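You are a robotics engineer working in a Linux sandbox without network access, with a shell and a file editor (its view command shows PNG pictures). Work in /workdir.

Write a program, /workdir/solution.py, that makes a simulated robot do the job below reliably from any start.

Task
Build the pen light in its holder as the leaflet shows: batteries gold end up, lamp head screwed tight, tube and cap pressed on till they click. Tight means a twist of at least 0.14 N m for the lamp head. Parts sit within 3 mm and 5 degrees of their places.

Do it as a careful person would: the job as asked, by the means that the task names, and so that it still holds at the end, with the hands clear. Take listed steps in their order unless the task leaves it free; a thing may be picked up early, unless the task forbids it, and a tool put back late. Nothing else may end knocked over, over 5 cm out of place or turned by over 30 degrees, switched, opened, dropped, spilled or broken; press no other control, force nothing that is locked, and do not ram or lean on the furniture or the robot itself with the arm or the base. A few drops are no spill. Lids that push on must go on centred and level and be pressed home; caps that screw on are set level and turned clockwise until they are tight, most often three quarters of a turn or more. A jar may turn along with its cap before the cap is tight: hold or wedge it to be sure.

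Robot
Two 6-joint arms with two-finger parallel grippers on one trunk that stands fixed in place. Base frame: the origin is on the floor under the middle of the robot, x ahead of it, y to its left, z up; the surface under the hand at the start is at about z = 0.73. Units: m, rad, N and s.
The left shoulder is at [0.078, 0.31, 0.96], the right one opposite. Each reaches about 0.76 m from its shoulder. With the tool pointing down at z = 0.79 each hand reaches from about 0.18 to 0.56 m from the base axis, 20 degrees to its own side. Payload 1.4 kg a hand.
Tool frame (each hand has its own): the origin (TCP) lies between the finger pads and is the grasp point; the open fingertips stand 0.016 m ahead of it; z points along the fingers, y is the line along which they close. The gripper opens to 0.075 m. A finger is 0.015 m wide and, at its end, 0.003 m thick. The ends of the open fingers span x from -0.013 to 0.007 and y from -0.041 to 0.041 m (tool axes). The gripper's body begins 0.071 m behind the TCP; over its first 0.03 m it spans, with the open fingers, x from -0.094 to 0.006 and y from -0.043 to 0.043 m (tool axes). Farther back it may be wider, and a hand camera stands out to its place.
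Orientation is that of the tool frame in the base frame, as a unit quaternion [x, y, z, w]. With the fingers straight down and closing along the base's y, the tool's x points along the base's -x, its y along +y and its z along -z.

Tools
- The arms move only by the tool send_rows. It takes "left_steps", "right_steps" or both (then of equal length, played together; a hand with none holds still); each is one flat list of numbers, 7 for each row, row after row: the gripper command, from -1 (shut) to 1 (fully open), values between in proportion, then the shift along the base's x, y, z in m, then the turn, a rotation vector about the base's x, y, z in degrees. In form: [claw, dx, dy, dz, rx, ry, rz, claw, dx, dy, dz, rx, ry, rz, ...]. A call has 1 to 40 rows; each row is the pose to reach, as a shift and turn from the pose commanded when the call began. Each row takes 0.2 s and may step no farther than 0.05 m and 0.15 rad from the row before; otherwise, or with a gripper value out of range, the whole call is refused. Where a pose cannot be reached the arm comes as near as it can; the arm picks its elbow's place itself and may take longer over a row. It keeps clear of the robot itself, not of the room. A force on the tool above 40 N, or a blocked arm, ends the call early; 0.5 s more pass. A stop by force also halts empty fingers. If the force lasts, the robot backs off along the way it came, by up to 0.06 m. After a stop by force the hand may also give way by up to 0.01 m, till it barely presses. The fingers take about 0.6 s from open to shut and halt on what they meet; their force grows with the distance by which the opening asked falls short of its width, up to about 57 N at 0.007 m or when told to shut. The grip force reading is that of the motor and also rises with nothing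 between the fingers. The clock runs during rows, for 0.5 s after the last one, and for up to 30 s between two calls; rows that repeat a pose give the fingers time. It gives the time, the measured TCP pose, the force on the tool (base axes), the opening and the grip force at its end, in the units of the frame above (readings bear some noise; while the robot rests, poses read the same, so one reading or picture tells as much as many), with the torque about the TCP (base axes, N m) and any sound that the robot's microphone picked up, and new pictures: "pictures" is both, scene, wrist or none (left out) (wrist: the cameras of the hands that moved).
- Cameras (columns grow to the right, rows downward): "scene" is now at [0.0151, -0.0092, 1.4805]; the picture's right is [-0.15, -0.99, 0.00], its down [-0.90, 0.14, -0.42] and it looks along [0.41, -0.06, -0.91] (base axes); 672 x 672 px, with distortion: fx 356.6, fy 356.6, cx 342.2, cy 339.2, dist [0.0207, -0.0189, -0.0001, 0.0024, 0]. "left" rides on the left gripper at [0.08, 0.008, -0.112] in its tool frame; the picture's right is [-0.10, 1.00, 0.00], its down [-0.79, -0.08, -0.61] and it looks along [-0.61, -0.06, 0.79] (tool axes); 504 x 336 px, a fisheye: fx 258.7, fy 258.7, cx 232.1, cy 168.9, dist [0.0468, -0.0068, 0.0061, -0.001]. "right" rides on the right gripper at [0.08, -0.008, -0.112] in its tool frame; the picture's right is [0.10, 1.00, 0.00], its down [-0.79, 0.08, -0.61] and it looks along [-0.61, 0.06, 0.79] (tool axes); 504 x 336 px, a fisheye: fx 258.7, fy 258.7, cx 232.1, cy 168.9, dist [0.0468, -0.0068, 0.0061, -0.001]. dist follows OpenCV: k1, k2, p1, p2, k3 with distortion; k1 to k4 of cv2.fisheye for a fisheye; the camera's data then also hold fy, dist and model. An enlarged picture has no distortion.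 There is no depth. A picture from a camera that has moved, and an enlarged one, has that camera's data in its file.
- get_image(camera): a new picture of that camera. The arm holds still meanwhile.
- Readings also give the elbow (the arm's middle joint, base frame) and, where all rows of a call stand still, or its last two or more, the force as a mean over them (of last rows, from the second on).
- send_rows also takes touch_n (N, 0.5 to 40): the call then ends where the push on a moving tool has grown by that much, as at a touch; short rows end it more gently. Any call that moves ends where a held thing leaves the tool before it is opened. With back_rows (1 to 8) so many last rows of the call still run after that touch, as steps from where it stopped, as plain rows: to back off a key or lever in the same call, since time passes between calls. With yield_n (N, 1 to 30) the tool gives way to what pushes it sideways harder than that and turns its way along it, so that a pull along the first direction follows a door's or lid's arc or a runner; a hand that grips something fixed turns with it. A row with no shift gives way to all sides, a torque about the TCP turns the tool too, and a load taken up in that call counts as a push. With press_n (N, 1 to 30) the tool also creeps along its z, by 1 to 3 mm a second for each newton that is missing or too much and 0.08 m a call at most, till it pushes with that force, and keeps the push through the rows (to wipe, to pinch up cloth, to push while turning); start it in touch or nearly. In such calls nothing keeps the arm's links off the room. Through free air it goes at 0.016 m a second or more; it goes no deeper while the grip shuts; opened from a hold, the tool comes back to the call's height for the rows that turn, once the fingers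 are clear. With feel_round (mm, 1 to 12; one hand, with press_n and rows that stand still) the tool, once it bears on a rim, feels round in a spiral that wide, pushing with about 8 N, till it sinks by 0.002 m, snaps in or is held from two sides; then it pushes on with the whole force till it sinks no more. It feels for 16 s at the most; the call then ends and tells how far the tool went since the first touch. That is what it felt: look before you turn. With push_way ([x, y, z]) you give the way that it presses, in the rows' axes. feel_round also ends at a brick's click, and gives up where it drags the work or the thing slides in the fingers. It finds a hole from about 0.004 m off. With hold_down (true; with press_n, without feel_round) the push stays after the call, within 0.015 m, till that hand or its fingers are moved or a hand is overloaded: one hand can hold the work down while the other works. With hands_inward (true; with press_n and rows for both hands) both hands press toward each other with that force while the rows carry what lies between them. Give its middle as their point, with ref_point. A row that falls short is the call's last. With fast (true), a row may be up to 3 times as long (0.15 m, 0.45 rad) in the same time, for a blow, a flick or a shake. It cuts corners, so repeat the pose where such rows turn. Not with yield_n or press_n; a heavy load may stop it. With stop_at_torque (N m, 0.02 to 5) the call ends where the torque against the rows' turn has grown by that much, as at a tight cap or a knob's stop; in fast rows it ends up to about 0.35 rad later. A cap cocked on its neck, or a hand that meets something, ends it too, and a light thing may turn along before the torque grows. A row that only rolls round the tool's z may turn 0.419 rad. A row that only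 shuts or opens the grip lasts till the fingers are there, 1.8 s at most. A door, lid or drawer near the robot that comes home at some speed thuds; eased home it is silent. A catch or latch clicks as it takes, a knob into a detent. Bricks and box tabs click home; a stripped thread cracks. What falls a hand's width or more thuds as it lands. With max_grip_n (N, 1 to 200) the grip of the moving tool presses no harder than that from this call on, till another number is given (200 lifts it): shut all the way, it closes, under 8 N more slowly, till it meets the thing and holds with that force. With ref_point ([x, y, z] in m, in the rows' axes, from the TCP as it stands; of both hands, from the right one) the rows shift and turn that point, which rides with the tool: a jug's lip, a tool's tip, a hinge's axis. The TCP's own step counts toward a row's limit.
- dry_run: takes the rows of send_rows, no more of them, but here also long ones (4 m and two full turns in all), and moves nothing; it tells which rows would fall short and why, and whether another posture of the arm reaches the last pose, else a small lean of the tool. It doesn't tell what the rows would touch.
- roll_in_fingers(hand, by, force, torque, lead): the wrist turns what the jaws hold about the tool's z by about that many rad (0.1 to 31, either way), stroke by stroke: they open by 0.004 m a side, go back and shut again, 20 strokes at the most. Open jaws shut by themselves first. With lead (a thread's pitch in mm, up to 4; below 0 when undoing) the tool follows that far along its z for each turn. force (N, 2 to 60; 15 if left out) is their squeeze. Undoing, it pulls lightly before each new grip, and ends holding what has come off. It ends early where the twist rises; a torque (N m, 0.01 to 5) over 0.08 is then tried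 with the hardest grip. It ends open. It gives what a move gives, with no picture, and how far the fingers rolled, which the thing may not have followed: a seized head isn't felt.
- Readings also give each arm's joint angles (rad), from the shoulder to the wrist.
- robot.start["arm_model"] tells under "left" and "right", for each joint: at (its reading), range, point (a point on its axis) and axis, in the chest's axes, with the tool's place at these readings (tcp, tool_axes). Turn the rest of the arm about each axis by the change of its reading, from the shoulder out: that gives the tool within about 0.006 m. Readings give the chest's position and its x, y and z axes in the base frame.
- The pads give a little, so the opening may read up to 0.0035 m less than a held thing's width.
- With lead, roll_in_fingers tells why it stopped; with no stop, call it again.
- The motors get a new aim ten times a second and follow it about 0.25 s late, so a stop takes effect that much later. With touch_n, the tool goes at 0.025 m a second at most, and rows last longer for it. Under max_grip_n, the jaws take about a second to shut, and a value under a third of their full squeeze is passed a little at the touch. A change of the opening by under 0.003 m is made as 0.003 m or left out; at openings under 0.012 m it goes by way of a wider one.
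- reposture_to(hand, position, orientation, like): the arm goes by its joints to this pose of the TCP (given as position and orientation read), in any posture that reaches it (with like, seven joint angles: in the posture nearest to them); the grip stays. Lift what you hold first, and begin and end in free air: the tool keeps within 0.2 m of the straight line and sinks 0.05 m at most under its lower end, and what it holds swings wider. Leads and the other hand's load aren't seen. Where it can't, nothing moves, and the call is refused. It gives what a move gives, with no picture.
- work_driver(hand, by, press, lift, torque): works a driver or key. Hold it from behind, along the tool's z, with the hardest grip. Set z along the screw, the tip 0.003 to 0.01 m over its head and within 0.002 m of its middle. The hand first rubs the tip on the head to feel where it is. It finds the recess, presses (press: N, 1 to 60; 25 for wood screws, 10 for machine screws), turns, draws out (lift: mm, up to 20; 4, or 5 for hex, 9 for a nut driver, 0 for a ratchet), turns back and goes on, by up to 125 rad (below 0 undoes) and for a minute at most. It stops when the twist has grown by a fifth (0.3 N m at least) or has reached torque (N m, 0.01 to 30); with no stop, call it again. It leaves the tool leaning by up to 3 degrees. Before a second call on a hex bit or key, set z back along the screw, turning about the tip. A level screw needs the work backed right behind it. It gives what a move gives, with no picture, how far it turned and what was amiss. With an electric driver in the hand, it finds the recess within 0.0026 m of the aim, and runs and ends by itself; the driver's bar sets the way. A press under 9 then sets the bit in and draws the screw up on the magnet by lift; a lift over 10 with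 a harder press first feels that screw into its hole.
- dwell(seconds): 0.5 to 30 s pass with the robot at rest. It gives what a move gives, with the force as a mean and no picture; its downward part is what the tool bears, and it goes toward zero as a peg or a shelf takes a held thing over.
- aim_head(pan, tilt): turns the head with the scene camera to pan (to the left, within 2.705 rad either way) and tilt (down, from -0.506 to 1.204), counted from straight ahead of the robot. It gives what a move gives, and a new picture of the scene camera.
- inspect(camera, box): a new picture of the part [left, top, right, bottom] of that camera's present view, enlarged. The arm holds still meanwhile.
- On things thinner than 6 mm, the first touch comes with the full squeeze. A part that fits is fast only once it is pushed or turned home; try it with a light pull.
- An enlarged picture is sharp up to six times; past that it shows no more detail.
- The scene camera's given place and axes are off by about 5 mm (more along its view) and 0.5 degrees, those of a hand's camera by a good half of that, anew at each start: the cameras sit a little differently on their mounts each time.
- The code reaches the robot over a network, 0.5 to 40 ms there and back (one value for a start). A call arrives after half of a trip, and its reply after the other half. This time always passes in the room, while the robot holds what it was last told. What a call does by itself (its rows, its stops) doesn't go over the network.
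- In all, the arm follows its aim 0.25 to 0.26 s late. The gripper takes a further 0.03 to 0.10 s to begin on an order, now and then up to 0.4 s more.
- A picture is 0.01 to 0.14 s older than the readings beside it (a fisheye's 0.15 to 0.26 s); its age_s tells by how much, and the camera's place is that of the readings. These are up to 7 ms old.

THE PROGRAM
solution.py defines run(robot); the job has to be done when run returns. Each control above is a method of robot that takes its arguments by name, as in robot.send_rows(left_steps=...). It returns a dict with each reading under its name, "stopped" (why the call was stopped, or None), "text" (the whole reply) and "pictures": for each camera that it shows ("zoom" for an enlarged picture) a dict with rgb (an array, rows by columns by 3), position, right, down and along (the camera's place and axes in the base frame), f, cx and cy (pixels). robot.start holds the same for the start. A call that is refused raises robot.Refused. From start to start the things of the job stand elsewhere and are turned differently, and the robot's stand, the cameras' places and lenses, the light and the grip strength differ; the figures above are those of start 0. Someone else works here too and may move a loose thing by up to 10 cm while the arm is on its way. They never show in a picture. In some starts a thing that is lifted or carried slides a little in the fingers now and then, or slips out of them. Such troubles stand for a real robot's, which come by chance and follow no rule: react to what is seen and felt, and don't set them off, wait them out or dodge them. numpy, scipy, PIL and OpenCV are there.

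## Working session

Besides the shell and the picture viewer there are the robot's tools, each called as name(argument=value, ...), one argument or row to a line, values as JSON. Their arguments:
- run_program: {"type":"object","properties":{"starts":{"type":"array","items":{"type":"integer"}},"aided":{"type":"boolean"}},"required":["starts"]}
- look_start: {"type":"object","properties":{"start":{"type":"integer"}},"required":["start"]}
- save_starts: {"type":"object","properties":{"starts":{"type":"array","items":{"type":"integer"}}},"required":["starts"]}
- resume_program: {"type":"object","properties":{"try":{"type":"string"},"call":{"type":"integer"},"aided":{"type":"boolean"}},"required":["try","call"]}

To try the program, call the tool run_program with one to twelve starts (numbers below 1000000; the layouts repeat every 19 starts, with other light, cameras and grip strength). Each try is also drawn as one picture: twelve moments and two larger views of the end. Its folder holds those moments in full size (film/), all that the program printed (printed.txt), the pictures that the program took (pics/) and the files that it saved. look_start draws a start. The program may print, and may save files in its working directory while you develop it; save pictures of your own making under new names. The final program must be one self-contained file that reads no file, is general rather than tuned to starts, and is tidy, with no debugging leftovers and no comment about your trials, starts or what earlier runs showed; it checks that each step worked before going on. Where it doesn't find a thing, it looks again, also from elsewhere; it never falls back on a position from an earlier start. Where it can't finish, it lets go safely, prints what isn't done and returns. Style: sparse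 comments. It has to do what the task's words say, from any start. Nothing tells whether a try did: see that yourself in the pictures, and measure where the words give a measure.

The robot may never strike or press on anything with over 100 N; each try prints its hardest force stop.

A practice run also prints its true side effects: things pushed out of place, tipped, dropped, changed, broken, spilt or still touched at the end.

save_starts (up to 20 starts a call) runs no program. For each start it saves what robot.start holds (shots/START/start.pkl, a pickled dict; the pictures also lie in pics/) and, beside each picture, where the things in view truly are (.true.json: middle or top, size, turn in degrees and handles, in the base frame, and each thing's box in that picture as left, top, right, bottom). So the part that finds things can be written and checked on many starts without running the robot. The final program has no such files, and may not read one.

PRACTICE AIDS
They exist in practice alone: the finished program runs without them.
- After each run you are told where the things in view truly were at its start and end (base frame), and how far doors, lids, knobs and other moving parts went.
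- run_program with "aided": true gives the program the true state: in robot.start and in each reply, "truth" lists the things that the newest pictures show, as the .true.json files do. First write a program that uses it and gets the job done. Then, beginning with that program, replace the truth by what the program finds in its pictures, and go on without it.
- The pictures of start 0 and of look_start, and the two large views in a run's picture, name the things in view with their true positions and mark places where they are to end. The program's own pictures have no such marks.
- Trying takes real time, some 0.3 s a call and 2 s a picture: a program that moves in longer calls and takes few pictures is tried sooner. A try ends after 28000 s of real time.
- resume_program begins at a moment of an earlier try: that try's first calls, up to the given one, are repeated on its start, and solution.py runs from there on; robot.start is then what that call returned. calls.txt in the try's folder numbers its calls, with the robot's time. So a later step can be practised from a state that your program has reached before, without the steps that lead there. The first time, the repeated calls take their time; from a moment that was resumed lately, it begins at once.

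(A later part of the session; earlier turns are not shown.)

run_program(
  starts=[80,81,82,83,84,85,86,87,88,89,92,94],
  aided=true,
)

```text
start 80: the program ran to its end; ended at 1286 s after 603 calls; force stops 0; side effects: none; picture: runs/106_start80/film.png
truly, at the start (base frame, m): slim battery middle [0.523, 0.167, 0.757], turned -111.0 degrees; slim battery middle [0.508, 0.129, 0.757], turned -111.0 degrees; slim battery middle [0.494, 0.092, 0.757], turned -111.0 degrees; pink liner middle [0.463, -0.112, 0.78], turned 161.0 degrees; lamp head middle [0.35, 0.032, 0.748], turned -29.0 degrees; clear tube middle [0.654, -0.235, 0.747], turned -174.0 degrees; end cap middle [0.365, -0.198, 0.739], turned -150.0 degrees; blue liner middle [0.49, -0.28, 0.79], turned -90.0 degrees; small parcel middle [0.555, 0.42, 0.76], turned -6.0 degrees; small parcel middle [0.575, -0.53, 0.76], turned 7.0 degrees; peg block middle [0.535, -0.28, 0.744], turned -90.0 degrees
truly, at the end (base frame, m): slim battery middle [0.531, -0.056, 0.803], turned -128.0 degrees; slim battery middle [0.531, -0.043, 0.803], turned -136.0 degrees; slim battery middle [0.543, -0.049, 0.803], turned -110.0 degrees; pink liner middle [0.536, -0.05, 0.89], turned 177.0 degrees; lamp head middle [0.535, -0.05, 0.827], turned -23.0 degrees; clear tube middle [0.535, -0.05, 0.889], turned 114.0 degrees; end cap middle [0.535, -0.05, 0.942], turned -138.0 degrees; blue liner middle [0.49, -0.28, 0.79], turned -90.0 degrees; small parcel middle [0.555, 0.42, 0.76], turned -6.0 degrees; peg block middle [0.535, -0.28, 0.744], turned -90.0 degrees; small parcel middle [0.575, -0.53, 0.76], turned 7.0 degrees; battery block middle [0.509, 0.127, 0.739], turned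 -111.0 degrees
The pen light is built.

start 81: the program ran to its end; ended at 1752 s after 837 calls; force stops 0; side effects: none; picture: runs/106_start81/film.png
truly, at the start (base frame, m): slim battery middle [0.558, 0.211, 0.757], turned -98.0 degrees; slim battery middle [0.552, 0.171, 0.757], turned -98.0 degrees; slim battery middle [0.547, 0.132, 0.757], turned -98.0 degrees; pink liner middle [0.506, -0.054, 0.78], turned 3.0 degrees; lamp head middle [0.534, 0.05, 0.748], turned 77.0 degrees; clear tube middle [0.617, -0.145, 0.747], turned 94.0 degrees; end cap middle [0.469, -0.107, 0.739], turned 176.0 degrees; blue liner middle [0.54, -0.28, 0.79], turned -90.0 degrees; small parcel middle [0.605, 0.42, 0.76], turned -6.0 degrees; small parcel middle [0.625, -0.53, 0.76], turned 7.0 degrees; peg block middle [0.585, -0.28, 0.744], turned -90.0 degrees
truly, at the end (base frame, m): pink liner middle [0.586, -0.049, 0.89], turned 12.0 degrees; lamp head middle [0.585, -0.05, 0.827], turned 66.0 degrees; clear tube middle [0.585, -0.05, 0.889], turned 5.0 degrees; end cap middle [0.585, -0.05, 0.942], turned -174.0 degrees; blue liner middle [0.54, -0.28, 0.79], turned -90.0 degrees; small parcel middle [0.605, 0.42, 0.76], turned -6.0 degrees; peg block middle [0.585, -0.28, 0.744], turned -90.0 degrees; battery block middle [0.551, 0.171, 0.739], turned -99.0 degrees; small parcel middle [0.625, -0.53, 0.76], turned 7.0 degrees
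The pen light is built.

start 82: the program ran to its end; ended at 1870 s after 871 calls; force stops 0; side effects: none; picture: runs/106_start82/film.png
truly, at the start (base frame, m): slim battery middle [0.445, 0.035, 0.757], turned -106.0 degrees; slim battery middle [0.433, -0.004, 0.757], turned -106.0 degrees; slim battery middle [0.422, -0.042, 0.757], turned -106.0 degrees; pink liner middle [0.637, -0.171, 0.78], turned -16.0 degrees; lamp head middle [0.532, 0.059, 0.748], turned 177.0 degrees; clear tube middle [0.33, -0.217, 0.747], turned -133.0 degrees; end cap middle [0.479, -0.166, 0.739], turned -155.0 degrees; battery block middle [0.433, -0.004, 0.739], turned -106.0 degrees; pen light grip middle [0.535, -0.1, 0.777], turned -90.0 degrees; blue liner middle [0.49, -0.33, 0.79], turned -90.0 degrees; small parcel middle [0.555, 0.37, 0.76], turned -6.0 degrees; peg block middle [0.535, -0.33, 0.744], turned -90.0 degrees
truly, at the end (base frame, m): slim battery middle [0.53, -0.106, 0.803], turned -123.0 degrees; slim battery middle [0.531, -0.092, 0.803], turned -131.0 degrees; slim battery middle [0.543, -0.098, 0.803], turned -86.0 degrees; pink liner middle [0.535, -0.101, 0.89], turned 11.0 degrees; lamp head middle [0.535, -0.1, 0.827], turned 162.0 degrees; clear tube middle [0.535, -0.1, 0.889], turned 104.0 degrees; end cap middle [0.535, -0.1, 0.942], turned -146.0 degrees; blue liner middle [0.49, -0.33, 0.79], turned -90.0 degrees; peg block middle [0.535, -0.33, 0.744], turned -90.0 degrees; small parcel middle [0.555, 0.37, 0.76], turned -6.0 degrees; small parcel middle [0.575, -0.58, 0.76], turned 7.0 degrees; pen light grip middle [0.535, -0.1, 0.777], turned -90.0 degrees
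Looking again: the end cap slipped out of the fingers.
The pen light is built.

start 83: the program ran to its end; ended at 1386 s after 660 calls; force stops 0; side effects: none; picture: runs/106_start83/film.png
truly, at the start (base frame, m): slim battery middle [0.47, 0.151, 0.757], turned -71.0 degrees; slim battery middle [0.483, 0.113, 0.757], turned -71.0 degrees; slim battery middle [0.495, 0.075, 0.757], turned -71.0 degrees; pink liner middle [0.656, -0.353, 0.78], turned -45.0 degrees; lamp head middle [0.518, -0.232, 0.748], turned 158.0 degrees; clear tube middle [0.41, -0.223, 0.747], turned -66.0 degrees; end cap middle [0.583, 0.03, 0.739], turned -114.0 degrees; blue liner middle [0.49, -0.33, 0.79], turned -90.0 degrees; small parcel middle [0.555, 0.37, 0.76], turned -6.0 degrees; peg block middle [0.535, -0.33, 0.744], turned -90.0 degrees; small parcel middle [0.575, -0.58, 0.76], turned 7.0 degrees
truly, at the end (base frame, m): slim battery middle [0.544, -0.1, 0.803], turned -109.0 degrees; slim battery middle [0.53, -0.094, 0.803], turned -100.0 degrees; slim battery middle [0.533, -0.108, 0.803], turned -71.0 degrees; pink liner middle [0.535, -0.099, 0.89], turned -41.0 degrees; lamp head middle [0.535, -0.1, 0.827], turned 174.0 degrees; clear tube middle [0.535, -0.1, 0.889], turned -137.0 degrees; end cap middle [0.535, -0.1, 0.942], turned -121.0 degrees; blue liner middle [0.49, -0.33, 0.79], turned -90.0 degrees; small parcel middle [0.555, 0.37, 0.76], turned -6.0 degrees; peg block middle [0.535, -0.33, 0.744], turned -90.0 degrees; battery block middle [0.484, 0.112, 0.739], turned -72.0 degrees; small parcel middle [0.575, -0.58, 0.76], turned 7.0 degrees; pen light grip middle [0.535, -0.1, 0.777], turned -90.0 degrees
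The pen light is built.

start 84: the program ran to its end; ended at 1424 s after 645 calls; force stops 0; side effects: none; picture: runs/106_start84/film.png
truly, at the start (base frame, m): slim battery middle [0.399, 0.156, 0.757], turned -52.0 degrees; slim battery middle [0.423, 0.125, 0.757], turned -52.0 degrees; slim battery middle [0.448, 0.093, 0.757], turned -52.0 degrees; pink liner middle [0.685, -0.092, 0.78], turned 57.0 degrees; lamp head middle [0.623, -0.203, 0.748], turned 30.0 degrees; clear tube middle [0.483, -0.172, 0.747], turned 175.0 degrees; end cap middle [0.413, -0.019, 0.739], turned 171.0 degrees; battery block middle [0.423, 0.125, 0.739], turned -52.0 degrees; pen light grip middle [0.535, -0.05, 0.777], turned -90.0 degrees; blue liner middle [0.49, -0.28, 0.79], turned -90.0 degrees; small parcel middle [0.575, -0.53, 0.76], turned 7.0 degrees; peg block middle [0.535, -0.28, 0.744], turned -90.0 degrees; small parcel middle [0.555, 0.42, 0.76], turned -6.0 degrees
truly, at the end (base frame, m): slim battery middle [0.543, -0.051, 0.803], turned -70.0 degrees; slim battery middle [0.529, -0.044, 0.803], turned -56.0 degrees; slim battery middle [0.531, -0.057, 0.803], turned -77.0 degrees; pink liner middle [0.536, -0.05, 0.89], turned 73.0 degrees; lamp head middle [0.535, -0.05, 0.827], turned 54.0 degrees; clear tube middle [0.535, -0.05, 0.889], turned 162.0 degrees; end cap middle [0.535, -0.05, 0.942], turned 159.0 degrees; blue liner middle [0.49, -0.28, 0.79], turned -90.0 degrees; small parcel middle [0.555, 0.42, 0.76], turned -6.0 degrees; peg block middle [0.535, -0.28, 0.744], turned -90.0 degrees; battery block middle [0.426, 0.123, 0.739], turned -53.0 degrees; small parcel middle [0.575, -0.53, 0.76], turned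 7.0 degrees
The pen light is built.

start 85: the program ran to its end; ended at 1461 s after 679 calls; force stops 0; side effects: none; picture: runs/106_start85/film.png
truly, at the start (base frame, m): slim battery middle [0.553, 0.285, 0.757], turned -82.0 degrees; slim battery middle [0.559, 0.245, 0.757], turned -82.0 degrees; slim battery middle [0.564, 0.205, 0.757], turned -82.0 degrees; pink liner middle [0.574, -0.061, 0.78], turned -4.0 degrees; lamp head middle [0.503, 0.137, 0.748], turned -97.0 degrees; clear tube middle [0.649, -0.049, 0.747], turned -157.0 degrees; end cap middle [0.55, -0.305, 0.739], turned 17.0 degrees; small parcel middle [0.575, -0.43, 0.76], turned 7.0 degrees; blue liner middle [0.49, -0.18, 0.79], turned -90.0 degrees; small parcel middle [0.555, 0.52, 0.76], turned -6.0 degrees; peg block middle [0.535, -0.18, 0.744], turned -90.0 degrees
truly, at the end (base frame, m): pink liner middle [0.536, 0.05, 0.89], turned 12.0 degrees; lamp head middle [0.535, 0.05, 0.827], turned -105.0 degrees; clear tube middle [0.535, 0.05, 0.889], turned 140.0 degrees; end cap middle [0.535, 0.05, 0.942], turned 54.0 degrees; blue liner middle [0.49, -0.18, 0.79], turned -90.0 degrees; small parcel middle [0.575, -0.43, 0.76], turned 7.0 degrees; small parcel middle [0.555, 0.52, 0.76], turned -6.0 degrees; battery block middle [0.559, 0.245, 0.739], turned -82.0 degrees; peg block middle [0.535, -0.18, 0.744], turned -90.0 degrees
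Looking again: the clear tube is not where it was.
The pen light is built.

start 86: the program ran to its end; ended at 1687 s after 798 calls; force stops 0; side effects: none; picture: runs/106_start86/film.png
truly, at the start (base frame, m): slim battery middle [0.476, 0.083, 0.757], turned -124.0 degrees; slim battery middle [0.453, 0.05, 0.757], turned -124.0 degrees; slim battery middle [0.431, 0.017, 0.757], turned -124.0 degrees; pink liner middle [0.465, -0.112, 0.78], turned 31.0 degrees; lamp head middle [0.687, 0.029, 0.748], turned 9.0 degrees; clear tube middle [0.655, -0.085, 0.747], turned 23.0 degrees; end cap middle [0.463, -0.254, 0.739], turned 160.0 degrees; blue liner middle [0.49, -0.38, 0.79], turned -90.0 degrees; peg block middle [0.535, -0.38, 0.744], turned -90.0 degrees; small parcel middle [0.555, 0.32, 0.76], turned -6.0 degrees; small parcel middle [0.575, -0.63, 0.76], turned 7.0 degrees
truly, at the end (base frame, m): slim battery middle [0.532, -0.157, 0.803], turned -148.0 degrees; slim battery middle [0.533, -0.142, 0.803], turned -131.0 degrees; slim battery middle [0.543, -0.148, 0.803], turned -153.0 degrees; pink liner middle [0.536, -0.15, 0.89], turned 62.0 degrees; lamp head middle [0.535, -0.15, 0.827], turned -4.0 degrees; clear tube middle [0.535, -0.15, 0.889], turned -53.0 degrees; end cap middle [0.535, -0.15, 0.942], turned 112.0 degrees; blue liner middle [0.49, -0.38, 0.79], turned -90.0 degrees; peg block middle [0.535, -0.38, 0.744], turned -90.0 degrees; small parcel middle [0.555, 0.32, 0.76], turned -6.0 degrees; pen light grip middle [0.535, -0.15, 0.777], turned -90.0 degrees; small parcel middle [0.575, -0.63, 0.76], turned 7.0 degrees
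Looking again: the clear tube is not where it was.
The pen light is built.

start 87: the program ran to its end; ended at 1704 s after 814 calls; force stops 0; side effects: none; picture: runs/106_start87/film.png
truly, at the start (base frame, m): slim battery middle [0.467, 0.094, 0.757], turned -84.0 degrees; slim battery middle [0.471, 0.054, 0.757], turned -84.0 degrees; slim battery middle [0.475, 0.014, 0.757], turned -84.0 degrees; pink liner middle [0.331, -0.199, 0.78], turned -33.0 degrees; lamp head middle [0.642, -0.092, 0.748], turned -157.0 degrees; clear tube middle [0.501, -0.072, 0.747], turned -72.0 degrees; end cap middle [0.432, -0.221, 0.739], turned 120.0 degrees; blue liner middle [0.49, -0.38, 0.79], turned -90.0 degrees; pen light grip middle [0.535, -0.15, 0.777], turned -90.0 degrees; peg block middle [0.535, -0.38, 0.744], turned -90.0 degrees; small parcel middle [0.555, 0.32, 0.76], turned -6.0 degrees; battery block middle [0.471, 0.054, 0.739], turned -84.0 degrees
truly, at the end (base frame, m): slim battery middle [0.532, -0.144, 0.803], turned -100.0 degrees; slim battery middle [0.532, -0.158, 0.803], turned -100.0 degrees; slim battery middle [0.542, -0.15, 0.803], turned -85.0 degrees; pink liner middle [0.535, -0.15, 0.89], turned -17.0 degrees; lamp head middle [0.535, -0.15, 0.827], turned 160.0 degrees; clear tube middle [0.535, -0.15, 0.889], turned -26.0 degrees; end cap middle [0.535, -0.15, 0.942], turned 132.0 degrees; blue liner middle [0.49, -0.38, 0.79], turned -90.0 degrees; peg block middle [0.535, -0.38, 0.744], turned -90.0 degrees; small parcel middle [0.555, 0.32, 0.76], turned -6.0 degrees; pen light grip middle [0.535, -0.15, 0.777], turned -90.0 degrees; small parcel middle [0.575, -0.63, 0.76], turned 7.0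 degrees; battery block middle [0.471, 0.055, 0.739], turned -84.0 degrees
The pen light is built.

start 88: the program ran to its end; ended at 1937 s after 940 calls; force stops 0; side effects: none; picture: runs/106_start88/film.png
truly, at the start (base frame, m): slim battery middle [0.496, 0.13, 0.757], turned -86.0 degrees; slim battery middle [0.499, 0.09, 0.757], turned -86.0 degrees; slim battery middle [0.501, 0.05, 0.757], turned -86.0 degrees; pink liner middle [0.569, -0.167, 0.78], turned 65.0 degrees; lamp head middle [0.37, 0.162, 0.748], turned -135.0 degrees; clear tube middle [0.661, 0.148, 0.747], turned -105.0 degrees; end cap middle [0.436, 0.086, 0.739], turned 87.0 degrees; pen light grip middle [0.535, -0.05, 0.777], turned -90.0 degrees; blue liner middle [0.49, -0.28, 0.79], turned -90.0 degrees; battery block middle [0.499, 0.09, 0.739], turned -86.0 degrees; small parcel middle [0.555, 0.42, 0.76], turned -6.0 degrees; peg block middle [0.535, -0.28, 0.744], turned -90.0 degrees
truly, at the end (base frame, m): slim battery middle [0.543, -0.05, 0.803], turned -99.0 degrees; pink liner middle [0.534, -0.05, 0.89], turned 63.0 degrees; lamp head middle [0.535, -0.05, 0.827], turned -161.0 degrees; clear tube middle [0.535, -0.05, 0.889], turned -174.0 degrees; end cap middle [0.535, -0.05, 0.942], turned 106.0 degrees; blue liner middle [0.49, -0.28, 0.79], turned -90.0 degrees; small parcel middle [0.555, 0.42, 0.76], turned -6.0 degrees; peg block middle [0.535, -0.28, 0.744], turned -90.0 degrees; small parcel middle [0.575, -0.53, 0.76], turned 7.0 degrees; battery block middle [0.498, 0.088, 0.739], turned -87.0 degrees
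The pen light is built.

start 89: the program ran to its end; ended at 1501 s after 702 calls; force stops 0; side effects: none; picture: runs/106_start89/film.png
truly, at the start (base frame, m): slim battery middle [0.436, 0.072, 0.757], turned -73.0 degrees; slim battery middle [0.448, 0.034, 0.757], turned -73.0 degrees; slim battery middle [0.46, -0.004, 0.757], turned -73.0 degrees; pink liner middle [0.484, -0.267, 0.78], turned 175.0 degrees; lamp head middle [0.675, -0.002, 0.748], turned -102.0 degrees; clear tube middle [0.626, -0.22, 0.747], turned -153.0 degrees; end cap middle [0.463, -0.1, 0.739], turned 19.0 degrees; battery block middle [0.448, 0.034, 0.739], turned -73.0 degrees; blue liner middle [0.49, -0.38, 0.79], turned -90.0 degrees; small parcel middle [0.555, 0.32, 0.76], turned -6.0 degrees; peg block middle [0.535, -0.38, 0.744], turned -90.0 degrees; pen light grip middle [0.535, -0.15, 0.777], turned -90.0 degrees; small parcel middle [0.575, -0.63, 0.76], turned 7.0 degrees
truly, at the end (base frame, m): slim battery middle [0.543, -0.149, 0.803], turned -43.0 degrees; slim battery middle [0.531, -0.144, 0.803], turned -139.0 degrees; pink liner middle [0.534, -0.151, 0.89], turned -163.0 degrees; lamp head middle [0.535, -0.15, 0.827], turned -120.0 degrees; clear tube middle [0.535, -0.15, 0.889], turned -161.0 degrees; end cap middle [0.535, -0.15, 0.942], turned 4.0 degrees; blue liner middle [0.49, -0.38, 0.79], turned -90.0 degrees; small parcel middle [0.555, 0.32, 0.76], turned -6.0 degrees; peg block middle [0.535, -0.38, 0.744], turned -90.0 degrees; pen light grip middle [0.535, -0.15, 0.777], turned -90.0 degrees
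Looking again: the clear tube slipped out of the fingers.
The pen light is built.

start 92: the program ran to its end; ended at 1629 s after 781 calls; force stops 0; side effects: none; picture: runs/106_start92/film.png
truly, at the start (base frame, m): slim battery middle [0.525, 0.123, 0.757], turned -121.0 degrees; slim battery middle [0.505, 0.089, 0.757], turned -121.0 degrees; slim battery middle [0.484, 0.054, 0.757], turned -121.0 degrees; pink liner middle [0.684, -0.117, 0.78], turned -105.0 degrees; lamp head middle [0.545, -0.162, 0.748], turned 148.0 degrees; clear tube middle [0.374, -0.052, 0.747], turned 14.0 degrees; end cap middle [0.671, -0.226, 0.739], turned -71.0 degrees; blue liner middle [0.49, -0.28, 0.79], turned -90.0 degrees; small parcel middle [0.555, 0.42, 0.76], turned -6.0 degrees; small parcel middle [0.575, -0.53, 0.76], turned 7.0 degrees; peg block middle [0.535, -0.28, 0.744], turned -90.0 degrees
truly, at the end (base frame, m): slim battery middle [0.532, -0.057, 0.803], turned -137.0 degrees; slim battery middle [0.53, -0.044, 0.803], turned -124.0 degrees; slim battery middle [0.542, -0.05, 0.803], turned -138.0 degrees; pink liner middle [0.535, -0.051, 0.89], turned -93.0 degrees; lamp head middle [0.535, -0.05, 0.827], turned 161.0 degrees; clear tube middle [0.535, -0.05, 0.889], turned 56.0 degrees; end cap middle [0.535, -0.05, 0.942], turned -37.0 degrees; blue liner middle [0.49, -0.28, 0.79], turned -90.0 degrees; small parcel middle [0.555, 0.42, 0.76], turned -6.0 degrees; peg block middle [0.535, -0.28, 0.744], turned -90.0 degrees; small parcel middle [0.575, -0.53, 0.76], turned 7.0 degrees; battery block middle [0.504, 0.088, 0.739], turned -121.0 degrees
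The pen light is built.

start 94: the program ran to its end; ended at 1830 s after 887 calls; force stops 0; side effects: none; picture: runs/106_start94/film.png
truly, at the start (base frame, m): slim battery middle [0.348, 0.08, 0.757], turned -71.0 degrees; slim battery middle [0.361, 0.042, 0.757], turned -71.0 degrees; slim battery middle [0.375, 0.004, 0.757], turned -71.0 degrees; pink liner middle [0.719, -0.12, 0.78], turned 133.0 degrees; lamp head middle [0.51, -0.145, 0.748], turned 163.0 degrees; clear tube middle [0.625, -0.122, 0.747], turned -86.0 degrees; end cap middle [0.542, 0.119, 0.739], turned 43.0 degrees; battery block middle [0.361, 0.042, 0.739], turned -71.0 degrees; blue liner middle [0.49, -0.23, 0.79], turned -90.0 degrees; small parcel middle [0.575, -0.48, 0.76], turned 7.0 degrees; pen light grip middle [0.535, 0.0, 0.777], turned -90.0 degrees; peg block middle [0.535, -0.23, 0.744], turned -90.0 degrees
truly, at the end (base frame, m): slim battery middle [0.543, -0.002, 0.803], turned -49.0 degrees; slim battery middle [0.532, 0.008, 0.803], turned -80.0 degrees; slim battery middle [0.53, -0.006, 0.803], turned -79.0 degrees; pink liner middle [0.536, -0.001, 0.89], turned 157.0 degrees; lamp head middle [0.535, 0.0, 0.827], turned -163.0 degrees; clear tube middle [0.535, 0.0, 0.889], turned 7.0 degrees; end cap middle [0.535, 0.0, 0.942], turned 26.0 degrees; blue liner middle [0.49, -0.23, 0.79], turned -90.0 degrees; small parcel middle [0.555, 0.47, 0.76], turned -6.0 degrees; small parcel middle [0.575, -0.48, 0.76], turned 7.0 degrees; peg block middle [0.535, -0.23, 0.744], turned -90.0 degrees; battery block middle [0.365, 0.04, 0.739], turned -72.0 degrees
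The pen light is built.
```

```bash
cd /workdir && cat dev/u; cat dev/an19.py | head -20; dev/u 106 2>&1 | cut -c1-200 | head -60
```

```text
#!/bin/bash
# u RUN : only the unusual lines of the story
/workdir/dev/s $1 | sed -E 's/ !v[0-9]+l !v[0-9]+r !v[0-9]+s NOT\[0.0 0.0 101.0\]/ off/; s/ w[0-9.]+//g; s/ok\[[-0-9.]+ [-0-9.]+ /ok[/g; s/ H[0-9.]+ H/ H/' | grep -vE " bat .*: m[0-9]+ m[0-9]+( d[0-9.()]+){1,2} g[^ ]* $" | sed -E 's/ m[0-9]( |$)/\1/g; s/ m[0-9]( |$)/\1/g' | tr -d '\n' | sed -E 's/ +/ /g; s/([0-9]{3}_start)/\n\1/g'; echo
import pickle,sys,glob
for d in sorted(sum([glob.glob(f'runs/{r}_*') for r in sys.argv[1:]],[])):
    f=open(d+'/replies.pkl','rb'); pickle.load(f); out=[]
    while True:
        try: n,k,r=pickle.load(f)
        except EOFError: break
        if 'stop_at_torque' in k:
            side='left' if 'left_steps' in k else 'right'
            s=r['stopped'] or ''
            out.append(f"{'T' if k['stop_at_torque']>.2 else ''}{r[side+'_ft_torque'][2]:.2f}{'!' if 'torque' in s else 'B' if s else ''}")
    print(d[5:], ' '.join(out))

106_start80 285s head L 0.0 38: d3.7 f0.05 tw15:0.31>0.29 0.49 ok[-12.0] 704s tube R 6.0 84 R 2.5 92: 765s tube L 0.0 76: d6.5 ok[24.8] 858s cap L 0.2 48: d8.7 ok[102.2] H126.5 t0 off F14 ok[24.0] 107
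106_start81 269s head R 0.0 33: d5.8 f0.10 tw15:0.31>0.22 0.25 0.26 0.26 0.56 ok[-12.0] 744s tube R 4.2 -68 R 0.5 112: 802s tube R 0.0 72: d6.4 ok[24.7] 903s cap R 0.2 48: d0.3 d3.8(6.0) ok[100.7] H12
106_start82 340s head L 0.0 41: d5.8 f0.05 tw15:0.30>0.30 0.43 ok[-12.0] 782s tube R 0.1 60: d6.6 ok[24.8] 874s cap R 0.2 27: m12 d-0.4 d2.2 d9.9 ok[101.6] H125.0 t180 <the end cap slipped out of the 
106_start83 334s head R 0.0 21: d5.7 f0.07 tw15:0.27>0.26 0.29 0.32 0.36 ok[-11.9] 759s tube R 0.1 76: d5.2 ok[24.9] 856s cap R 0.2 48: d-0.3 d6.8 ok[102.4] H126.7 t0 off F22 ok[21.9] 1136s liner R 0.
106_start84 329s head R 0.0 26: d5.9 f0.07 tw16:0.47>0.33 ok[-11.8] 805s tube R 5.2 76 L 1.4 120: 884s tube L 0.0 72: d4.3 ok[23.0] 984s cap R 0.2 48: !v70r d9.9 ok[102.4] H126.7 t0 off F18 ok[23.5] 1
106_start85 272s head L 0.0 32: d0.5 d0.4 d6.0 f0.05 tw15:0.03>0.30 0.29 0.33 ok[-12.0] 793s tube R 10.8 88: !v59r <the clear tube is not where it was.> 826s tube - R 9.9 -84: 889s tube R 0.0 76: d6.4
106_start86 306s head L 1.7 51: d5.5(7.6) f0.10 tw15:0.27>0.17 0.27 0.28 0.28 0.42 ok[-11.9] 760s tube R 10.0 -68 L 3.2 -44: 841s tube R 0.0 72: !v56r <the clear tube is not where it was.> 861s tube R
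106_start87 273s head R 0.1 42: d5.9 f0.10 tw15:0.30>0.28 0.50 ok[-11.9] 712s tube R 2.4 -64: d5.0 ok[24.8] 790s cap R 0.1 24: d0.9 d10.7 ok[101.1] H124.8 t180 off 990s tube - L 0.5 -96: 1043s tube L 
106_start88 305s head R 0.0 34: m11 d5.7 f0.04 tw15:0.30>0.18 0.28 0.32 0.35 ok[-12.0] 789s tube L 7.6 -52 L 0.6 124: 846s tube L 0.0 76: d1.1 d1.0 d5.7 ok[24.8] 970s cap L 0.2 48: d0.2 d6.6 ok[100.9]
106_start89 321s head L 0.2 50: d-4.5 m12 d5.6 f0.05 tw15:0.31>0.28 0.33 ok[-11.6] 790s tube R 6.1 84 R 2.1 -100: 869s tube L 0.1 80: <the clear tube slipped out of the fingers.> !v66l !v67r !v68s NOT
106_start92 250s head R 0.0 34: d5.7 f0.07 tw15:0.38>0.33 ok[-11.9] 665s tube R 0.0 76: d4.2 ok[24.7] 773s cap R 0.2 48: m12 d6.2 ok[100.8] H125.1 t180 off 975s tube - L 0.5 -96: 1038s tube L 0.0 76: 
106_start94 119s bat L 0.0 40: d0.8 d8.7 d22.7(19.6) g.81/1/.06 314s head L 0.0 44: d5.7 f0.08 tw15:0.12>0.25 0.25 0.29 0.35 ok[-11.8] 794s tube R 2.9 -60: d1.6 d6.6 ok[24.8] 893s cap L 0.2 48: d2.6 d
```

```bash
cd /workdir && dev/u 106 | grep -oE "^106_start[0-9]+|H12[0-9.]+ t[0-9]+|F[0-9]+|<[^>]*>|!v[0-9]+[lrs]+" | tr '\n' ' ' | sed 's/106_/\n/g'; echo; dev/t 85 790 830 | cut -c1-260; dev/t 86 830 865 | cut -c1-260
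```

```text
start80 H126.5 t0 F14 F18 <The pen light is built.> 
start81 H124.8 t180 H126.3 t0 F14 F22 <The pen light is built.> 
start82 H125.0 t180 <the end cap slipped out of the fingers.> H126.4 t0 F22 F14 <The pen light is built.> 
start83 H126.7 t0 F22 F10 <The pen light is built.> 
start84 !v70r H126.7 t0 F18 F18 <The pen light is built.> 
start85 !v59r <the clear tube is not where it was.> H126.5 t0 F18 F14 <The pen light is built.> 
start86 !v56r <the clear tube is not where it was.> H126.2 t0 F14 F14 <The pen light is built.> 
start87 H124.8 t180 H126.3 t0 F18 F14 <The pen light is built.> 
start88 H125.1 t180 H126.6 t0 F18 F10 <The pen light is built.> 
start89 <the clear tube slipped out of the fingers.> !v66l !v67r !v68s H126.5 t0 F18 F18 <The pen light is built.> 
start92 H125.1 t180 H126.6 t0 F14 F18 <The pen light is built.> 
start94 H124.9 t180 H126.3 t0 F14 F14 <The pen light is built.> 
793s v56 l grip 0.99/145 0.92/104 [3.0 1.4 -0.9] 
793s v57 r grip 0.98/147 0.90/103 [-2.3 0.8 -4.9] 
793s v58 s grip 0.93/162 0.85/116 [-0.2 0.0 -0.1] | seated True [0.0 -0.1 -12.0] [0.4 -0.4] | TRUE tube [649, -49, 747] y-157 t90 iner [490, -180, 790] y-90 t0 cap [550, -305, 739] y17 t0 | PLAN clear tube right 10.8 88 [543, 45, 834] -
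816s v59 r tube 0.34/278 [1.7 -4.9 8.0] * REJECTED | PRINT Looking again: the clear tube is not where it was. | try clear tube [683.0 -87.1 746.9] 0:0.66/0.72
826s v60 s tube 0.83/293 [13.8 -2.6 0.4] | found clear tube [684.4 -96.7 747.0] 90 1 | PLAN clear tube - right 9.9 -84 [448, -348, 747]
841s try clear tube [320.5 -285.2 746.9] 0:0.96/0.86
841s v55 s tube 0.98/330 [-3.6 -0.2 0.6] | found clear tube [317.2 -285.4 747.0] 90 1 | PLAN clear tube right 0.0 72 [547, -151, 834] -
851s v56 r tube 0.18/254 [10.9 -4.3 2.4] * REJECTED | PRINT Looking again: the clear tube is not where it was. | try clear tube [260.7 -222.7 746.9] 0:0.91/0.87 1:-0.35/0.32
861s v57 s tube 0.95/330 [-3.3 -2.4 0.3] | found clear tube [260.7 -224.2 747.0] 90 1 | PLAN clear tube right 0.0 72 [547, -151, 834] -
```

run_program(
  starts=[95,96,97,98,99,100,101,102,103,104,105,106],
  aided=true,
)

```text
start 95: the program ran to its end; ended at 1856 s after 877 calls; force stops 0; side effects: none; picture: runs/107_start95/film.png
truly, at the start (base frame, m): slim battery middle [0.447, 0.026, 0.757], turned -97.0 degrees; slim battery middle [0.443, -0.014, 0.757], turned -97.0 degrees; slim battery middle [0.438, -0.054, 0.757], turned -97.0 degrees; pink liner middle [0.33, -0.195, 0.78], turned -147.0 degrees; lamp head middle [0.513, 0.167, 0.748], turned -172.0 degrees; clear tube middle [0.607, 0.007, 0.747], turned 142.0 degrees; end cap middle [0.674, -0.224, 0.739], turned -150.0 degrees; battery block middle [0.443, -0.014, 0.739], turned -97.0 degrees; pen light grip middle [0.535, -0.15, 0.777], turned -90.0 degrees; blue liner middle [0.49, -0.38, 0.79], turned -90.0 degrees; small parcel middle [0.555, 0.32, 0.76], turned -6.0 degrees; peg block middle [0.535, -0.38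, 0.744], turned -90.0 degrees
truly, at the end (base frame, m): slim battery middle [0.53, -0.143, 0.803], turned -101.0 degrees; slim battery middle [0.542, -0.15, 0.803], turned -91.0 degrees; pink liner middle [0.534, -0.15, 0.89], turned -172.0 degrees; lamp head middle [0.535, -0.15, 0.827], turned 165.0 degrees; clear tube middle [0.535, -0.15, 0.889], turned 123.0 degrees; end cap middle [0.535, -0.15, 0.942], turned -106.0 degrees; blue liner middle [0.49, -0.38, 0.79], turned -90.0 degrees; peg block middle [0.535, -0.38, 0.744], turned -90.0 degrees; small parcel middle [0.555, 0.32, 0.76], turned -6.0 degrees; pen light grip middle [0.535, -0.15, 0.777], turned -90.0 degrees; small parcel middle [0.575, -0.63, 0.76], turned 7.0 degrees
The pen light is built.

start 96: the program ran to its end; ended at 1818 s after 870 calls; force stops 0; side effects: none; picture: runs/107_start96/film.png
truly, at the start (base frame, m): slim battery middle [0.383, 0.116, 0.757], turned -73.0 degrees; slim battery middle [0.394, 0.077, 0.757], turned -73.0 degrees; slim battery middle [0.406, 0.039, 0.757], turned -73.0 degrees; pink liner middle [0.563, -0.323, 0.78], turned 175.0 degrees; lamp head middle [0.523, 0.13, 0.748], turned -32.0 degrees; clear tube middle [0.548, -0.12, 0.747], turned -70.0 degrees; end cap middle [0.399, -0.115, 0.739], turned -66.0 degrees; blue liner middle [0.49, -0.23, 0.79], turned -90.0 degrees; small parcel middle [0.575, -0.48, 0.76], turned 7.0 degrees; small parcel middle [0.555, 0.47, 0.76], turned -6.0 degrees; peg block middle [0.535, -0.23, 0.744], turned -90.0 degrees
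truly, at the end (base frame, m): slim battery middle [0.543, 0.001, 0.803], turned -93.0 degrees; slim battery middle [0.53, 0.006, 0.803], turned -73.0 degrees; slim battery middle [0.531, -0.006, 0.803], turned -83.0 degrees; pink liner middle [0.536, 0.0, 0.89], turned -157.0 degrees; lamp head middle [0.535, 0.0, 0.827], turned -43.0 degrees; clear tube middle [0.535, 0.0, 0.889], turned 144.0 degrees; end cap middle [0.535, 0.0, 0.942], turned -13.0 degrees; blue liner middle [0.49, -0.23, 0.79], turned -90.0 degrees; small parcel middle [0.555, 0.47, 0.76], turned -6.0 degrees; small parcel middle [0.575, -0.48, 0.76], turned 7.0 degrees; peg block middle [0.535, -0.23, 0.744], turned -90.0 degrees; battery block middle [0.396, 0.077, 0.739], turned -73.0 degrees
Looking again: the end cap has shifted in the fingers.
The pen light is built.

start 97: the program ran to its end; ended at 1925 s after 924 calls; force stops 0; side effects: none; picture: runs/107_start97/film.png
truly, at the start (base frame, m): slim battery middle [0.459, 0.2, 0.757], turned -81.0 degrees; slim battery middle [0.466, 0.16, 0.757], turned -81.0 degrees; slim battery middle [0.472, 0.121, 0.757], turned -81.0 degrees; pink liner middle [0.642, -0.197, 0.78], turned 102.0 degrees; lamp head middle [0.639, 0.11, 0.748], turned 146.0 degrees; clear tube middle [0.551, 0.131, 0.747], turned 11.0 degrees; end cap middle [0.363, 0.077, 0.739], turned 20.0 degrees; battery block middle [0.466, 0.16, 0.739], turned -81.0 degrees; pen light grip middle [0.535, 0.0, 0.777], turned -90.0 degrees; blue liner middle [0.49, -0.23, 0.79], turned -90.0 degrees; peg block middle [0.535, -0.23, 0.744], turned -90.0 degrees; small parcel middle [0.555, 0.47, 0.76], turned -6.0 degrees
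truly, at the end (base frame, m): slim battery middle [0.544, 0.0, 0.803], turned -109.0 degrees; slim battery middle [0.529, -0.006, 0.803], turned -91.0 degrees; slim battery middle [0.531, 0.007, 0.803], turned -87.0 degrees; pink liner middle [0.536, 0.0, 0.89], turned -79.0 degrees; lamp head middle [0.535, 0.0, 0.827], turned 140.0 degrees; clear tube middle [0.535, 0.0, 0.889], turned 68.0 degrees; end cap middle [0.535, 0.0, 0.942], turned 21.0 degrees; blue liner middle [0.49, -0.23, 0.79], turned -90.0 degrees; small parcel middle [0.555, 0.47, 0.76], turned -6.0 degrees; battery block middle [0.468, 0.158, 0.739], turned -82.0 degrees; small parcel middle [0.575, -0.48, 0.76], turned 7.0 degrees; peg block middle [0.535, -0.23, 0.744], turned -90.0 degrees
Looking again: the clear tube slipped out of the fingers.
Looking again: the pink liner slipped out of the fingers.
The pen light is built.

start 98: the program ran to its end; ended at 1640 s after 782 calls; force stops 0; side effects: none; picture: runs/107_start98/film.png
truly, at the start (base frame, m): slim battery middle [0.572, 0.236, 0.757], turned -89.0 degrees; slim battery middle [0.573, 0.196, 0.757], turned -89.0 degrees; slim battery middle [0.573, 0.156, 0.757], turned -89.0 degrees; pink liner middle [0.479, -0.014, 0.78], turned -27.0 degrees; lamp head middle [0.503, 0.329, 0.748], turned 38.0 degrees; clear tube middle [0.657, 0.064, 0.747], turned -73.0 degrees; end cap middle [0.474, 0.166, 0.739], turned -147.0 degrees; blue liner middle [0.54, -0.23, 0.79], turned -90.0 degrees; battery block middle [0.573, 0.196, 0.739], turned -89.0 degrees; small parcel middle [0.605, 0.47, 0.76], turned -6.0 degrees; small parcel middle [0.625, -0.48, 0.76], turned 7.0 degrees; peg block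 middle [0.585, -0.23, 0.744], turned -90.0 degrees; pen light grip middle [0.585, 0.0, 0.777], turned -90.0 degrees
truly, at the end (base frame, m): slim battery middle [0.582, 0.006, 0.803], turned -102.0 degrees; slim battery middle [0.583, -0.008, 0.803], turned -100.0 degrees; pink liner middle [0.586, -0.001, 0.89], turned -6.0 degrees; lamp head middle [0.585, 0.0, 0.827], turned 3.0 degrees; clear tube middle [0.585, 0.0, 0.889], turned 180.0 degrees; end cap middle [0.585, 0.0, 0.942], turned 162.0 degrees; blue liner middle [0.54, -0.23, 0.79], turned -90.0 degrees; small parcel middle [0.605, 0.47, 0.76], turned -6.0 degrees; battery block middle [0.571, 0.192, 0.739], turned -90.0 degrees; small parcel middle [0.625, -0.48, 0.76], turned 7.0 degrees; peg block middle [0.585, -0.23, 0.744], turned -90.0 degrees
The pen light is built.

start 99: the program ran to its end; ended at 1347 s after 625 calls; force stops 0; side effects: none; picture: runs/107_start99/film.png
truly, at the start (base frame, m): slim battery middle [0.523, 0.167, 0.757], turned -111.0 degrees; slim battery middle [0.508, 0.129, 0.757], turned -111.0 degrees; slim battery middle [0.494, 0.092, 0.757], turned -111.0 degrees; pink liner middle [0.463, -0.112, 0.78], turned 161.0 degrees; lamp head middle [0.35, 0.032, 0.748], turned -29.0 degrees; clear tube middle [0.654, -0.235, 0.747], turned -174.0 degrees; end cap middle [0.365, -0.198, 0.739], turned -150.0 degrees; battery block middle [0.508, 0.129, 0.739], turned -111.0 degrees; blue liner middle [0.49, -0.28, 0.79], turned -90.0 degrees; pen light grip middle [0.535, -0.05, 0.777], turned -90.0 degrees; small parcel middle [0.575, -0.53, 0.76], turned 7.0 degrees; peg block middle [0.535, -0.28, 0.744], turned -90.0 degrees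; small parcel middle [0.555, 0.42, 0.76], turned -6.0 degrees
truly, at the end (base frame, m): slim battery middle [0.531, -0.058, 0.803], turned -124.0 degrees; slim battery middle [0.531, -0.044, 0.803], turned -128.0 degrees; slim battery middle [0.544, -0.05, 0.803], turned -115.0 degrees; pink liner middle [0.534, -0.05, 0.89], turned 177.0 degrees; lamp head middle [0.535, -0.05, 0.827], turned -23.0 degrees; clear tube middle [0.535, -0.05, 0.889], turned 118.0 degrees; end cap middle [0.535, -0.05, 0.942], turned -104.0 degrees; blue liner middle [0.49, -0.28, 0.79], turned -90.0 degrees; small parcel middle [0.555, 0.42, 0.76], turned -6.0 degrees; peg block middle [0.535, -0.28, 0.744], turned -90.0 degrees; small parcel middle [0.575, -0.53, 0.76], turned 7.0 degrees; battery block middle [0.508, 0.127, 0.739], turned -110.0 degrees
The pen light is built.

start 100: the program ran to its end; ended at 1720 s after 811 calls; force stops 0; side effects: none; picture: runs/107_start100/film.png
truly, at the start (base frame, m): slim battery middle [0.558, 0.211, 0.757], turned -98.0 degrees; slim battery middle [0.552, 0.171, 0.757], turned -98.0 degrees; slim battery middle [0.547, 0.132, 0.757], turned -98.0 degrees; pink liner middle [0.506, -0.054, 0.78], turned 3.0 degrees; lamp head middle [0.534, 0.05, 0.748], turned 77.0 degrees; clear tube middle [0.617, -0.145, 0.747], turned 94.0 degrees; end cap middle [0.469, -0.107, 0.739], turned 176.0 degrees; battery block middle [0.552, 0.171, 0.739], turned -98.0 degrees; blue liner middle [0.54, -0.28, 0.79], turned -90.0 degrees; small parcel middle [0.605, 0.42, 0.76], turned -6.0 degrees; small parcel middle [0.625, -0.53, 0.76], turned 7.0 degrees; peg block middle [0.585, -0.28, 0.744], turned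 -90.0 degrees; pen light grip middle [0.585, -0.05, 0.777], turned -90.0 degrees
truly, at the end (base frame, m): slim battery middle [0.58, -0.056, 0.803], turned -110.0 degrees; slim battery middle [0.58, -0.044, 0.803], turned -134.0 degrees; slim battery middle [0.593, -0.051, 0.803], turned -120.0 degrees; pink liner middle [0.586, -0.049, 0.89], turned 10.0 degrees; lamp head middle [0.585, -0.05, 0.827], turned 65.0 degrees; clear tube middle [0.585, -0.05, 0.889], turned 96.0 degrees; end cap middle [0.585, -0.05, 0.942], turned 177.0 degrees; blue liner middle [0.54, -0.28, 0.79], turned -90.0 degrees; small parcel middle [0.605, 0.42, 0.76], turned -6.0 degrees; peg block middle [0.585, -0.28, 0.744], turned -90.0 degrees; battery block middle [0.552, 0.171, 0.739], turned -98.0 degrees; small parcel middle [0.625, -0.53, 0.76], turned 7.0 degrees
The pen light is built.

start 101: the program ran to its end; ended at 1683 s after 793 calls; force stops 0; side effects: none; picture: runs/107_start101/film.png
truly, at the start (base frame, m): slim battery middle [0.445, 0.035, 0.757], turned -106.0 degrees; slim battery middle [0.433, -0.004, 0.757], turned -106.0 degrees; slim battery middle [0.422, -0.042, 0.757], turned -106.0 degrees; pink liner middle [0.637, -0.171, 0.78], turned -16.0 degrees; lamp head middle [0.532, 0.059, 0.748], turned 177.0 degrees; clear tube middle [0.33, -0.217, 0.747], turned -133.0 degrees; end cap middle [0.479, -0.166, 0.739], turned -155.0 degrees; battery block middle [0.433, -0.004, 0.739], turned -106.0 degrees; blue liner middle [0.49, -0.33, 0.79], turned -90.0 degrees; pen light grip middle [0.535, -0.1, 0.777], turned -90.0 degrees; peg block middle [0.535, -0.33, 0.744], turned -90.0 degrees; small parcel middle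 [0.555, 0.37, 0.76], turned -6.0 degrees
truly, at the end (base frame, m): slim battery middle [0.53, -0.107, 0.803], turned -124.0 degrees; slim battery middle [0.532, -0.092, 0.803], turned -131.0 degrees; slim battery middle [0.542, -0.1, 0.803], turned -110.0 degrees; pink liner middle [0.536, -0.099, 0.89], turned 1.0 degrees; lamp head middle [0.535, -0.1, 0.827], turned 161.0 degrees; clear tube middle [0.535, -0.1, 0.889], turned 84.0 degrees; end cap middle [0.535, -0.1, 0.942], turned -179.0 degrees; blue liner middle [0.49, -0.33, 0.79], turned -90.0 degrees; peg block middle [0.535, -0.33, 0.744], turned -90.0 degrees; small parcel middle [0.555, 0.37, 0.76], turned -6.0 degrees; small parcel middle [0.575, -0.58, 0.76], turned 7.0 degrees; pen light grip middle [0.535, -0.1, 0.777], turned -90.0 degrees
The pen light is built.

start 102: the program ran to its end; ended at 1264 s after 590 calls; force stops 0; side effects: none; picture: runs/107_start102/film.png
truly, at the start (base frame, m): slim battery middle [0.47, 0.151, 0.757], turned -71.0 degrees; slim battery middle [0.483, 0.113, 0.757], turned -71.0 degrees; slim battery middle [0.495, 0.075, 0.757], turned -71.0 degrees; pink liner middle [0.656, -0.353, 0.78], turned -45.0 degrees; lamp head middle [0.518, -0.232, 0.748], turned 158.0 degrees; clear tube middle [0.41, -0.223, 0.747], turned -66.0 degrees; end cap middle [0.583, 0.03, 0.739], turned -114.0 degrees; blue liner middle [0.49, -0.33, 0.79], turned -90.0 degrees; small parcel middle [0.555, 0.37, 0.76], turned -6.0 degrees; peg block middle [0.535, -0.33, 0.744], turned -90.0 degrees; small parcel middle [0.575, -0.58, 0.76], turned 7.0 degrees
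truly, at the end (base frame, m): slim battery middle [0.544, -0.1, 0.803], turned -107.0 degrees; slim battery middle [0.53, -0.094, 0.803], turned -82.0 degrees; slim battery middle [0.53, -0.107, 0.803], turned -79.0 degrees; pink liner middle [0.534, -0.099, 0.89], turned -26.0 degrees; lamp head middle [0.535, -0.1, 0.827], turned 163.0 degrees; clear tube middle [0.535, -0.1, 0.889], turned -146.0 degrees; end cap middle [0.535, -0.1, 0.942], turned -153.0 degrees; blue liner middle [0.49, -0.33, 0.79], turned -90.0 degrees; small parcel middle [0.555, 0.37, 0.76], turned -6.0 degrees; peg block middle [0.535, -0.33, 0.744], turned -90.0 degrees; battery block middle [0.484, 0.113, 0.739], turned -73.0 degrees; small parcel middle [0.575, -0.58, 0.76], turned 7.0 degrees; pen light grip middle [0.535, -0.1, 0.777], turned -90.0 degrees
The pen light is built.

start 103: the program ran to its end; ended at 1711 s after 810 calls; force stops 0; side effects: none; picture: runs/107_start103/film.png
truly, at the start (base frame, m): slim battery middle [0.399, 0.156, 0.757], turned -52.0 degrees; slim battery middle [0.423, 0.125, 0.757], turned -52.0 degrees; slim battery middle [0.448, 0.093, 0.757], turned -52.0 degrees; pink liner middle [0.685, -0.092, 0.78], turned 57.0 degrees; lamp head middle [0.623, -0.203, 0.748], turned 30.0 degrees; clear tube middle [0.483, -0.172, 0.747], turned 175.0 degrees; end cap middle [0.413, -0.019, 0.739], turned 171.0 degrees; battery block middle [0.423, 0.125, 0.739], turned -52.0 degrees; blue liner middle [0.49, -0.28, 0.79], turned -90.0 degrees; pen light grip middle [0.535, -0.05, 0.777], turned -90.0 degrees; peg block middle [0.535, -0.28, 0.744], turned -90.0 degrees; small parcel middle [0.555, 0.42, 0.76],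 turned -6.0 degrees
truly, at the end (base frame, m): slim battery middle [0.542, -0.05, 0.803], turned -47.0 degrees; slim battery middle [0.53, -0.043, 0.803], turned -90.0 degrees; slim battery middle [0.53, -0.057, 0.803], turned -79.0 degrees; pink liner middle [0.535, -0.049, 0.89], turned 77.0 degrees; lamp head middle [0.535, -0.05, 0.827], turned 56.0 degrees; clear tube middle [0.535, -0.05, 0.889], turned 70.0 degrees; end cap middle [0.535, -0.05, 0.942], turned -151.0 degrees; blue liner middle [0.49, -0.28, 0.79], turned -90.0 degrees; small parcel middle [0.555, 0.42, 0.76], turned -6.0 degrees; peg block middle [0.535, -0.28, 0.744], turned -90.0 degrees; battery block middle [0.425, 0.126, 0.739], turned -53.0 degrees; small parcel middle [0.575, -0.53, 0.76], turned 7.0 degrees
The pen light is built.

start 104: the program ran to its end; ended at 1388 s after 631 calls; force stops 0; side effects: none; picture: runs/107_start104/film.png
truly, at the start (base frame, m): slim battery middle [0.553, 0.285, 0.757], turned -82.0 degrees; slim battery middle [0.559, 0.245, 0.757], turned -82.0 degrees; slim battery middle [0.564, 0.205, 0.757], turned -82.0 degrees; pink liner middle [0.574, -0.061, 0.78], turned -4.0 degrees; lamp head middle [0.503, 0.137, 0.748], turned -97.0 degrees; clear tube middle [0.649, -0.049, 0.747], turned -157.0 degrees; end cap middle [0.55, -0.305, 0.739], turned 17.0 degrees; small parcel middle [0.575, -0.43, 0.76], turned 7.0 degrees; blue liner middle [0.49, -0.18, 0.79], turned -90.0 degrees; small parcel middle [0.555, 0.52, 0.76], turned -6.0 degrees; peg block middle [0.535, -0.18, 0.744], turned -90.0 degrees
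truly, at the end (base frame, m): pink liner middle [0.536, 0.051, 0.89], turned -5.0 degrees; lamp head middle [0.535, 0.05, 0.827], turned -100.0 degrees; clear tube middle [0.535, 0.05, 0.889], turned 143.0 degrees; end cap middle [0.535, 0.05, 0.942], turned 57.0 degrees; blue liner middle [0.49, -0.18, 0.79], turned -90.0 degrees; small parcel middle [0.575, -0.43, 0.76], turned 7.0 degrees; small parcel middle [0.555, 0.52, 0.76], turned -6.0 degrees; battery block middle [0.558, 0.245, 0.739], turned -82.0 degrees; peg block middle [0.535, -0.18, 0.744], turned -90.0 degrees
The pen light is built.

start 105: the program ran to its end; ended at 1488 s after 747 calls; force stops 0; side effects: none; picture: runs/107_start105/film.png
truly, at the start (base frame, m): slim battery middle [0.476, 0.083, 0.757], turned -124.0 degrees; slim battery middle [0.453, 0.05, 0.757], turned -124.0 degrees; slim battery middle [0.431, 0.017, 0.757], turned -124.0 degrees; pink liner middle [0.465, -0.112, 0.78], turned 31.0 degrees; lamp head middle [0.687, 0.029, 0.748], turned 9.0 degrees; clear tube middle [0.655, -0.085, 0.747], turned 23.0 degrees; end cap middle [0.463, -0.254, 0.739], turned 160.0 degrees; pen light grip middle [0.535, -0.15, 0.777], turned -90.0 degrees; blue liner middle [0.49, -0.38, 0.79], turned -90.0 degrees; battery block middle [0.453, 0.05, 0.739], turned -124.0 degrees; small parcel middle [0.555, 0.32, 0.76], turned -6.0 degrees; peg block middle [0.535, -0.38, 0.744], turned -90.0 degrees
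truly, at the end (base frame, m): slim battery middle [0.531, -0.157, 0.803], turned -156.0 degrees; slim battery middle [0.532, -0.142, 0.803], turned -109.0 degrees; slim battery middle [0.543, -0.149, 0.803], turned -154.0 degrees; pink liner middle [0.536, -0.15, 0.97], turned 57.0 degrees; lamp head middle [0.535, -0.15, 0.827], turned -9.0 degrees; clear tube middle [0.535, -0.15, 0.889], turned -142.0 degrees; end cap middle [0.317, 0.081, 0.739], turned -157.0 degrees; blue liner middle [0.49, -0.38, 0.79], turned -90.0 degrees; peg block middle [0.535, -0.38, 0.744], turned -90.0 degrees; small parcel middle [0.555, 0.32, 0.76], turned -6.0 degrees; pen light grip middle [0.535, -0.15, 0.777], turned -90.0 degrees; small parcel middle [0.575, -0.63, 0.76], turned 7.0 degrees
Looking again: no pink liner is to be seen.
Looking again: no pink liner is to be seen.
Looking again: no pink liner is to be seen.
Looking again: no pink liner is to be seen.
Looking again: no pink liner is to be seen.
Looking again: no pink liner is to be seen.
Stopped: the pink liner could not be fitted. Not fitted: pink liner, end cap.

start 106: the program ran to its end; ended at 1927 s after 916 calls; force stops 0; side effects: none; picture: runs/107_start106/film.png
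truly, at the start (base frame, m): slim battery middle [0.467, 0.094, 0.757], turned -84.0 degrees; slim battery middle [0.471, 0.054, 0.757], turned -84.0 degrees; slim battery middle [0.475, 0.014, 0.757], turned -84.0 degrees; pink liner middle [0.331, -0.199, 0.78], turned -33.0 degrees; lamp head middle [0.642, -0.092, 0.748], turned -157.0 degrees; clear tube middle [0.501, -0.072, 0.747], turned -72.0 degrees; end cap middle [0.432, -0.221, 0.739], turned 120.0 degrees; battery block middle [0.471, 0.054, 0.739], turned -84.0 degrees; pen light grip middle [0.535, -0.15, 0.777], turned -90.0 degrees; blue liner middle [0.49, -0.38, 0.79], turned -90.0 degrees; small parcel middle [0.555, 0.32, 0.76], turned -6.0 degrees; peg block middle [0.535, -0.38, 0.744], turned -90.0 degrees
truly, at the end (base frame, m): slim battery middle [0.531, -0.144, 0.803], turned -79.0 degrees; slim battery middle [0.531, -0.158, 0.803], turned -85.0 degrees; slim battery middle [0.544, -0.151, 0.803], turned -119.0 degrees; pink liner middle [0.535, -0.152, 0.89], turned -5.0 degrees; lamp head middle [0.535, -0.15, 0.827], turned 163.0 degrees; clear tube middle [0.535, -0.15, 0.889], turned 116.0 degrees; end cap middle [0.535, -0.15, 0.942], turned -100.0 degrees; blue liner middle [0.49, -0.38, 0.79], turned -90.0 degrees; peg block middle [0.535, -0.38, 0.744], turned -90.0 degrees; small parcel middle [0.555, 0.32, 0.76], turned -6.0 degrees; pen light grip middle [0.535, -0.15, 0.777], turned -90.0 degrees; small parcel middle [0.575, -0.63, 0.76], turned 7.0 degrees; battery block middle [0.469, 0.056, 0.739], turned -84.0 degrees
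Looking again: the end cap doesn't go in.
Looking again: the end cap slipped out of the fingers.
The pen light is built.
```

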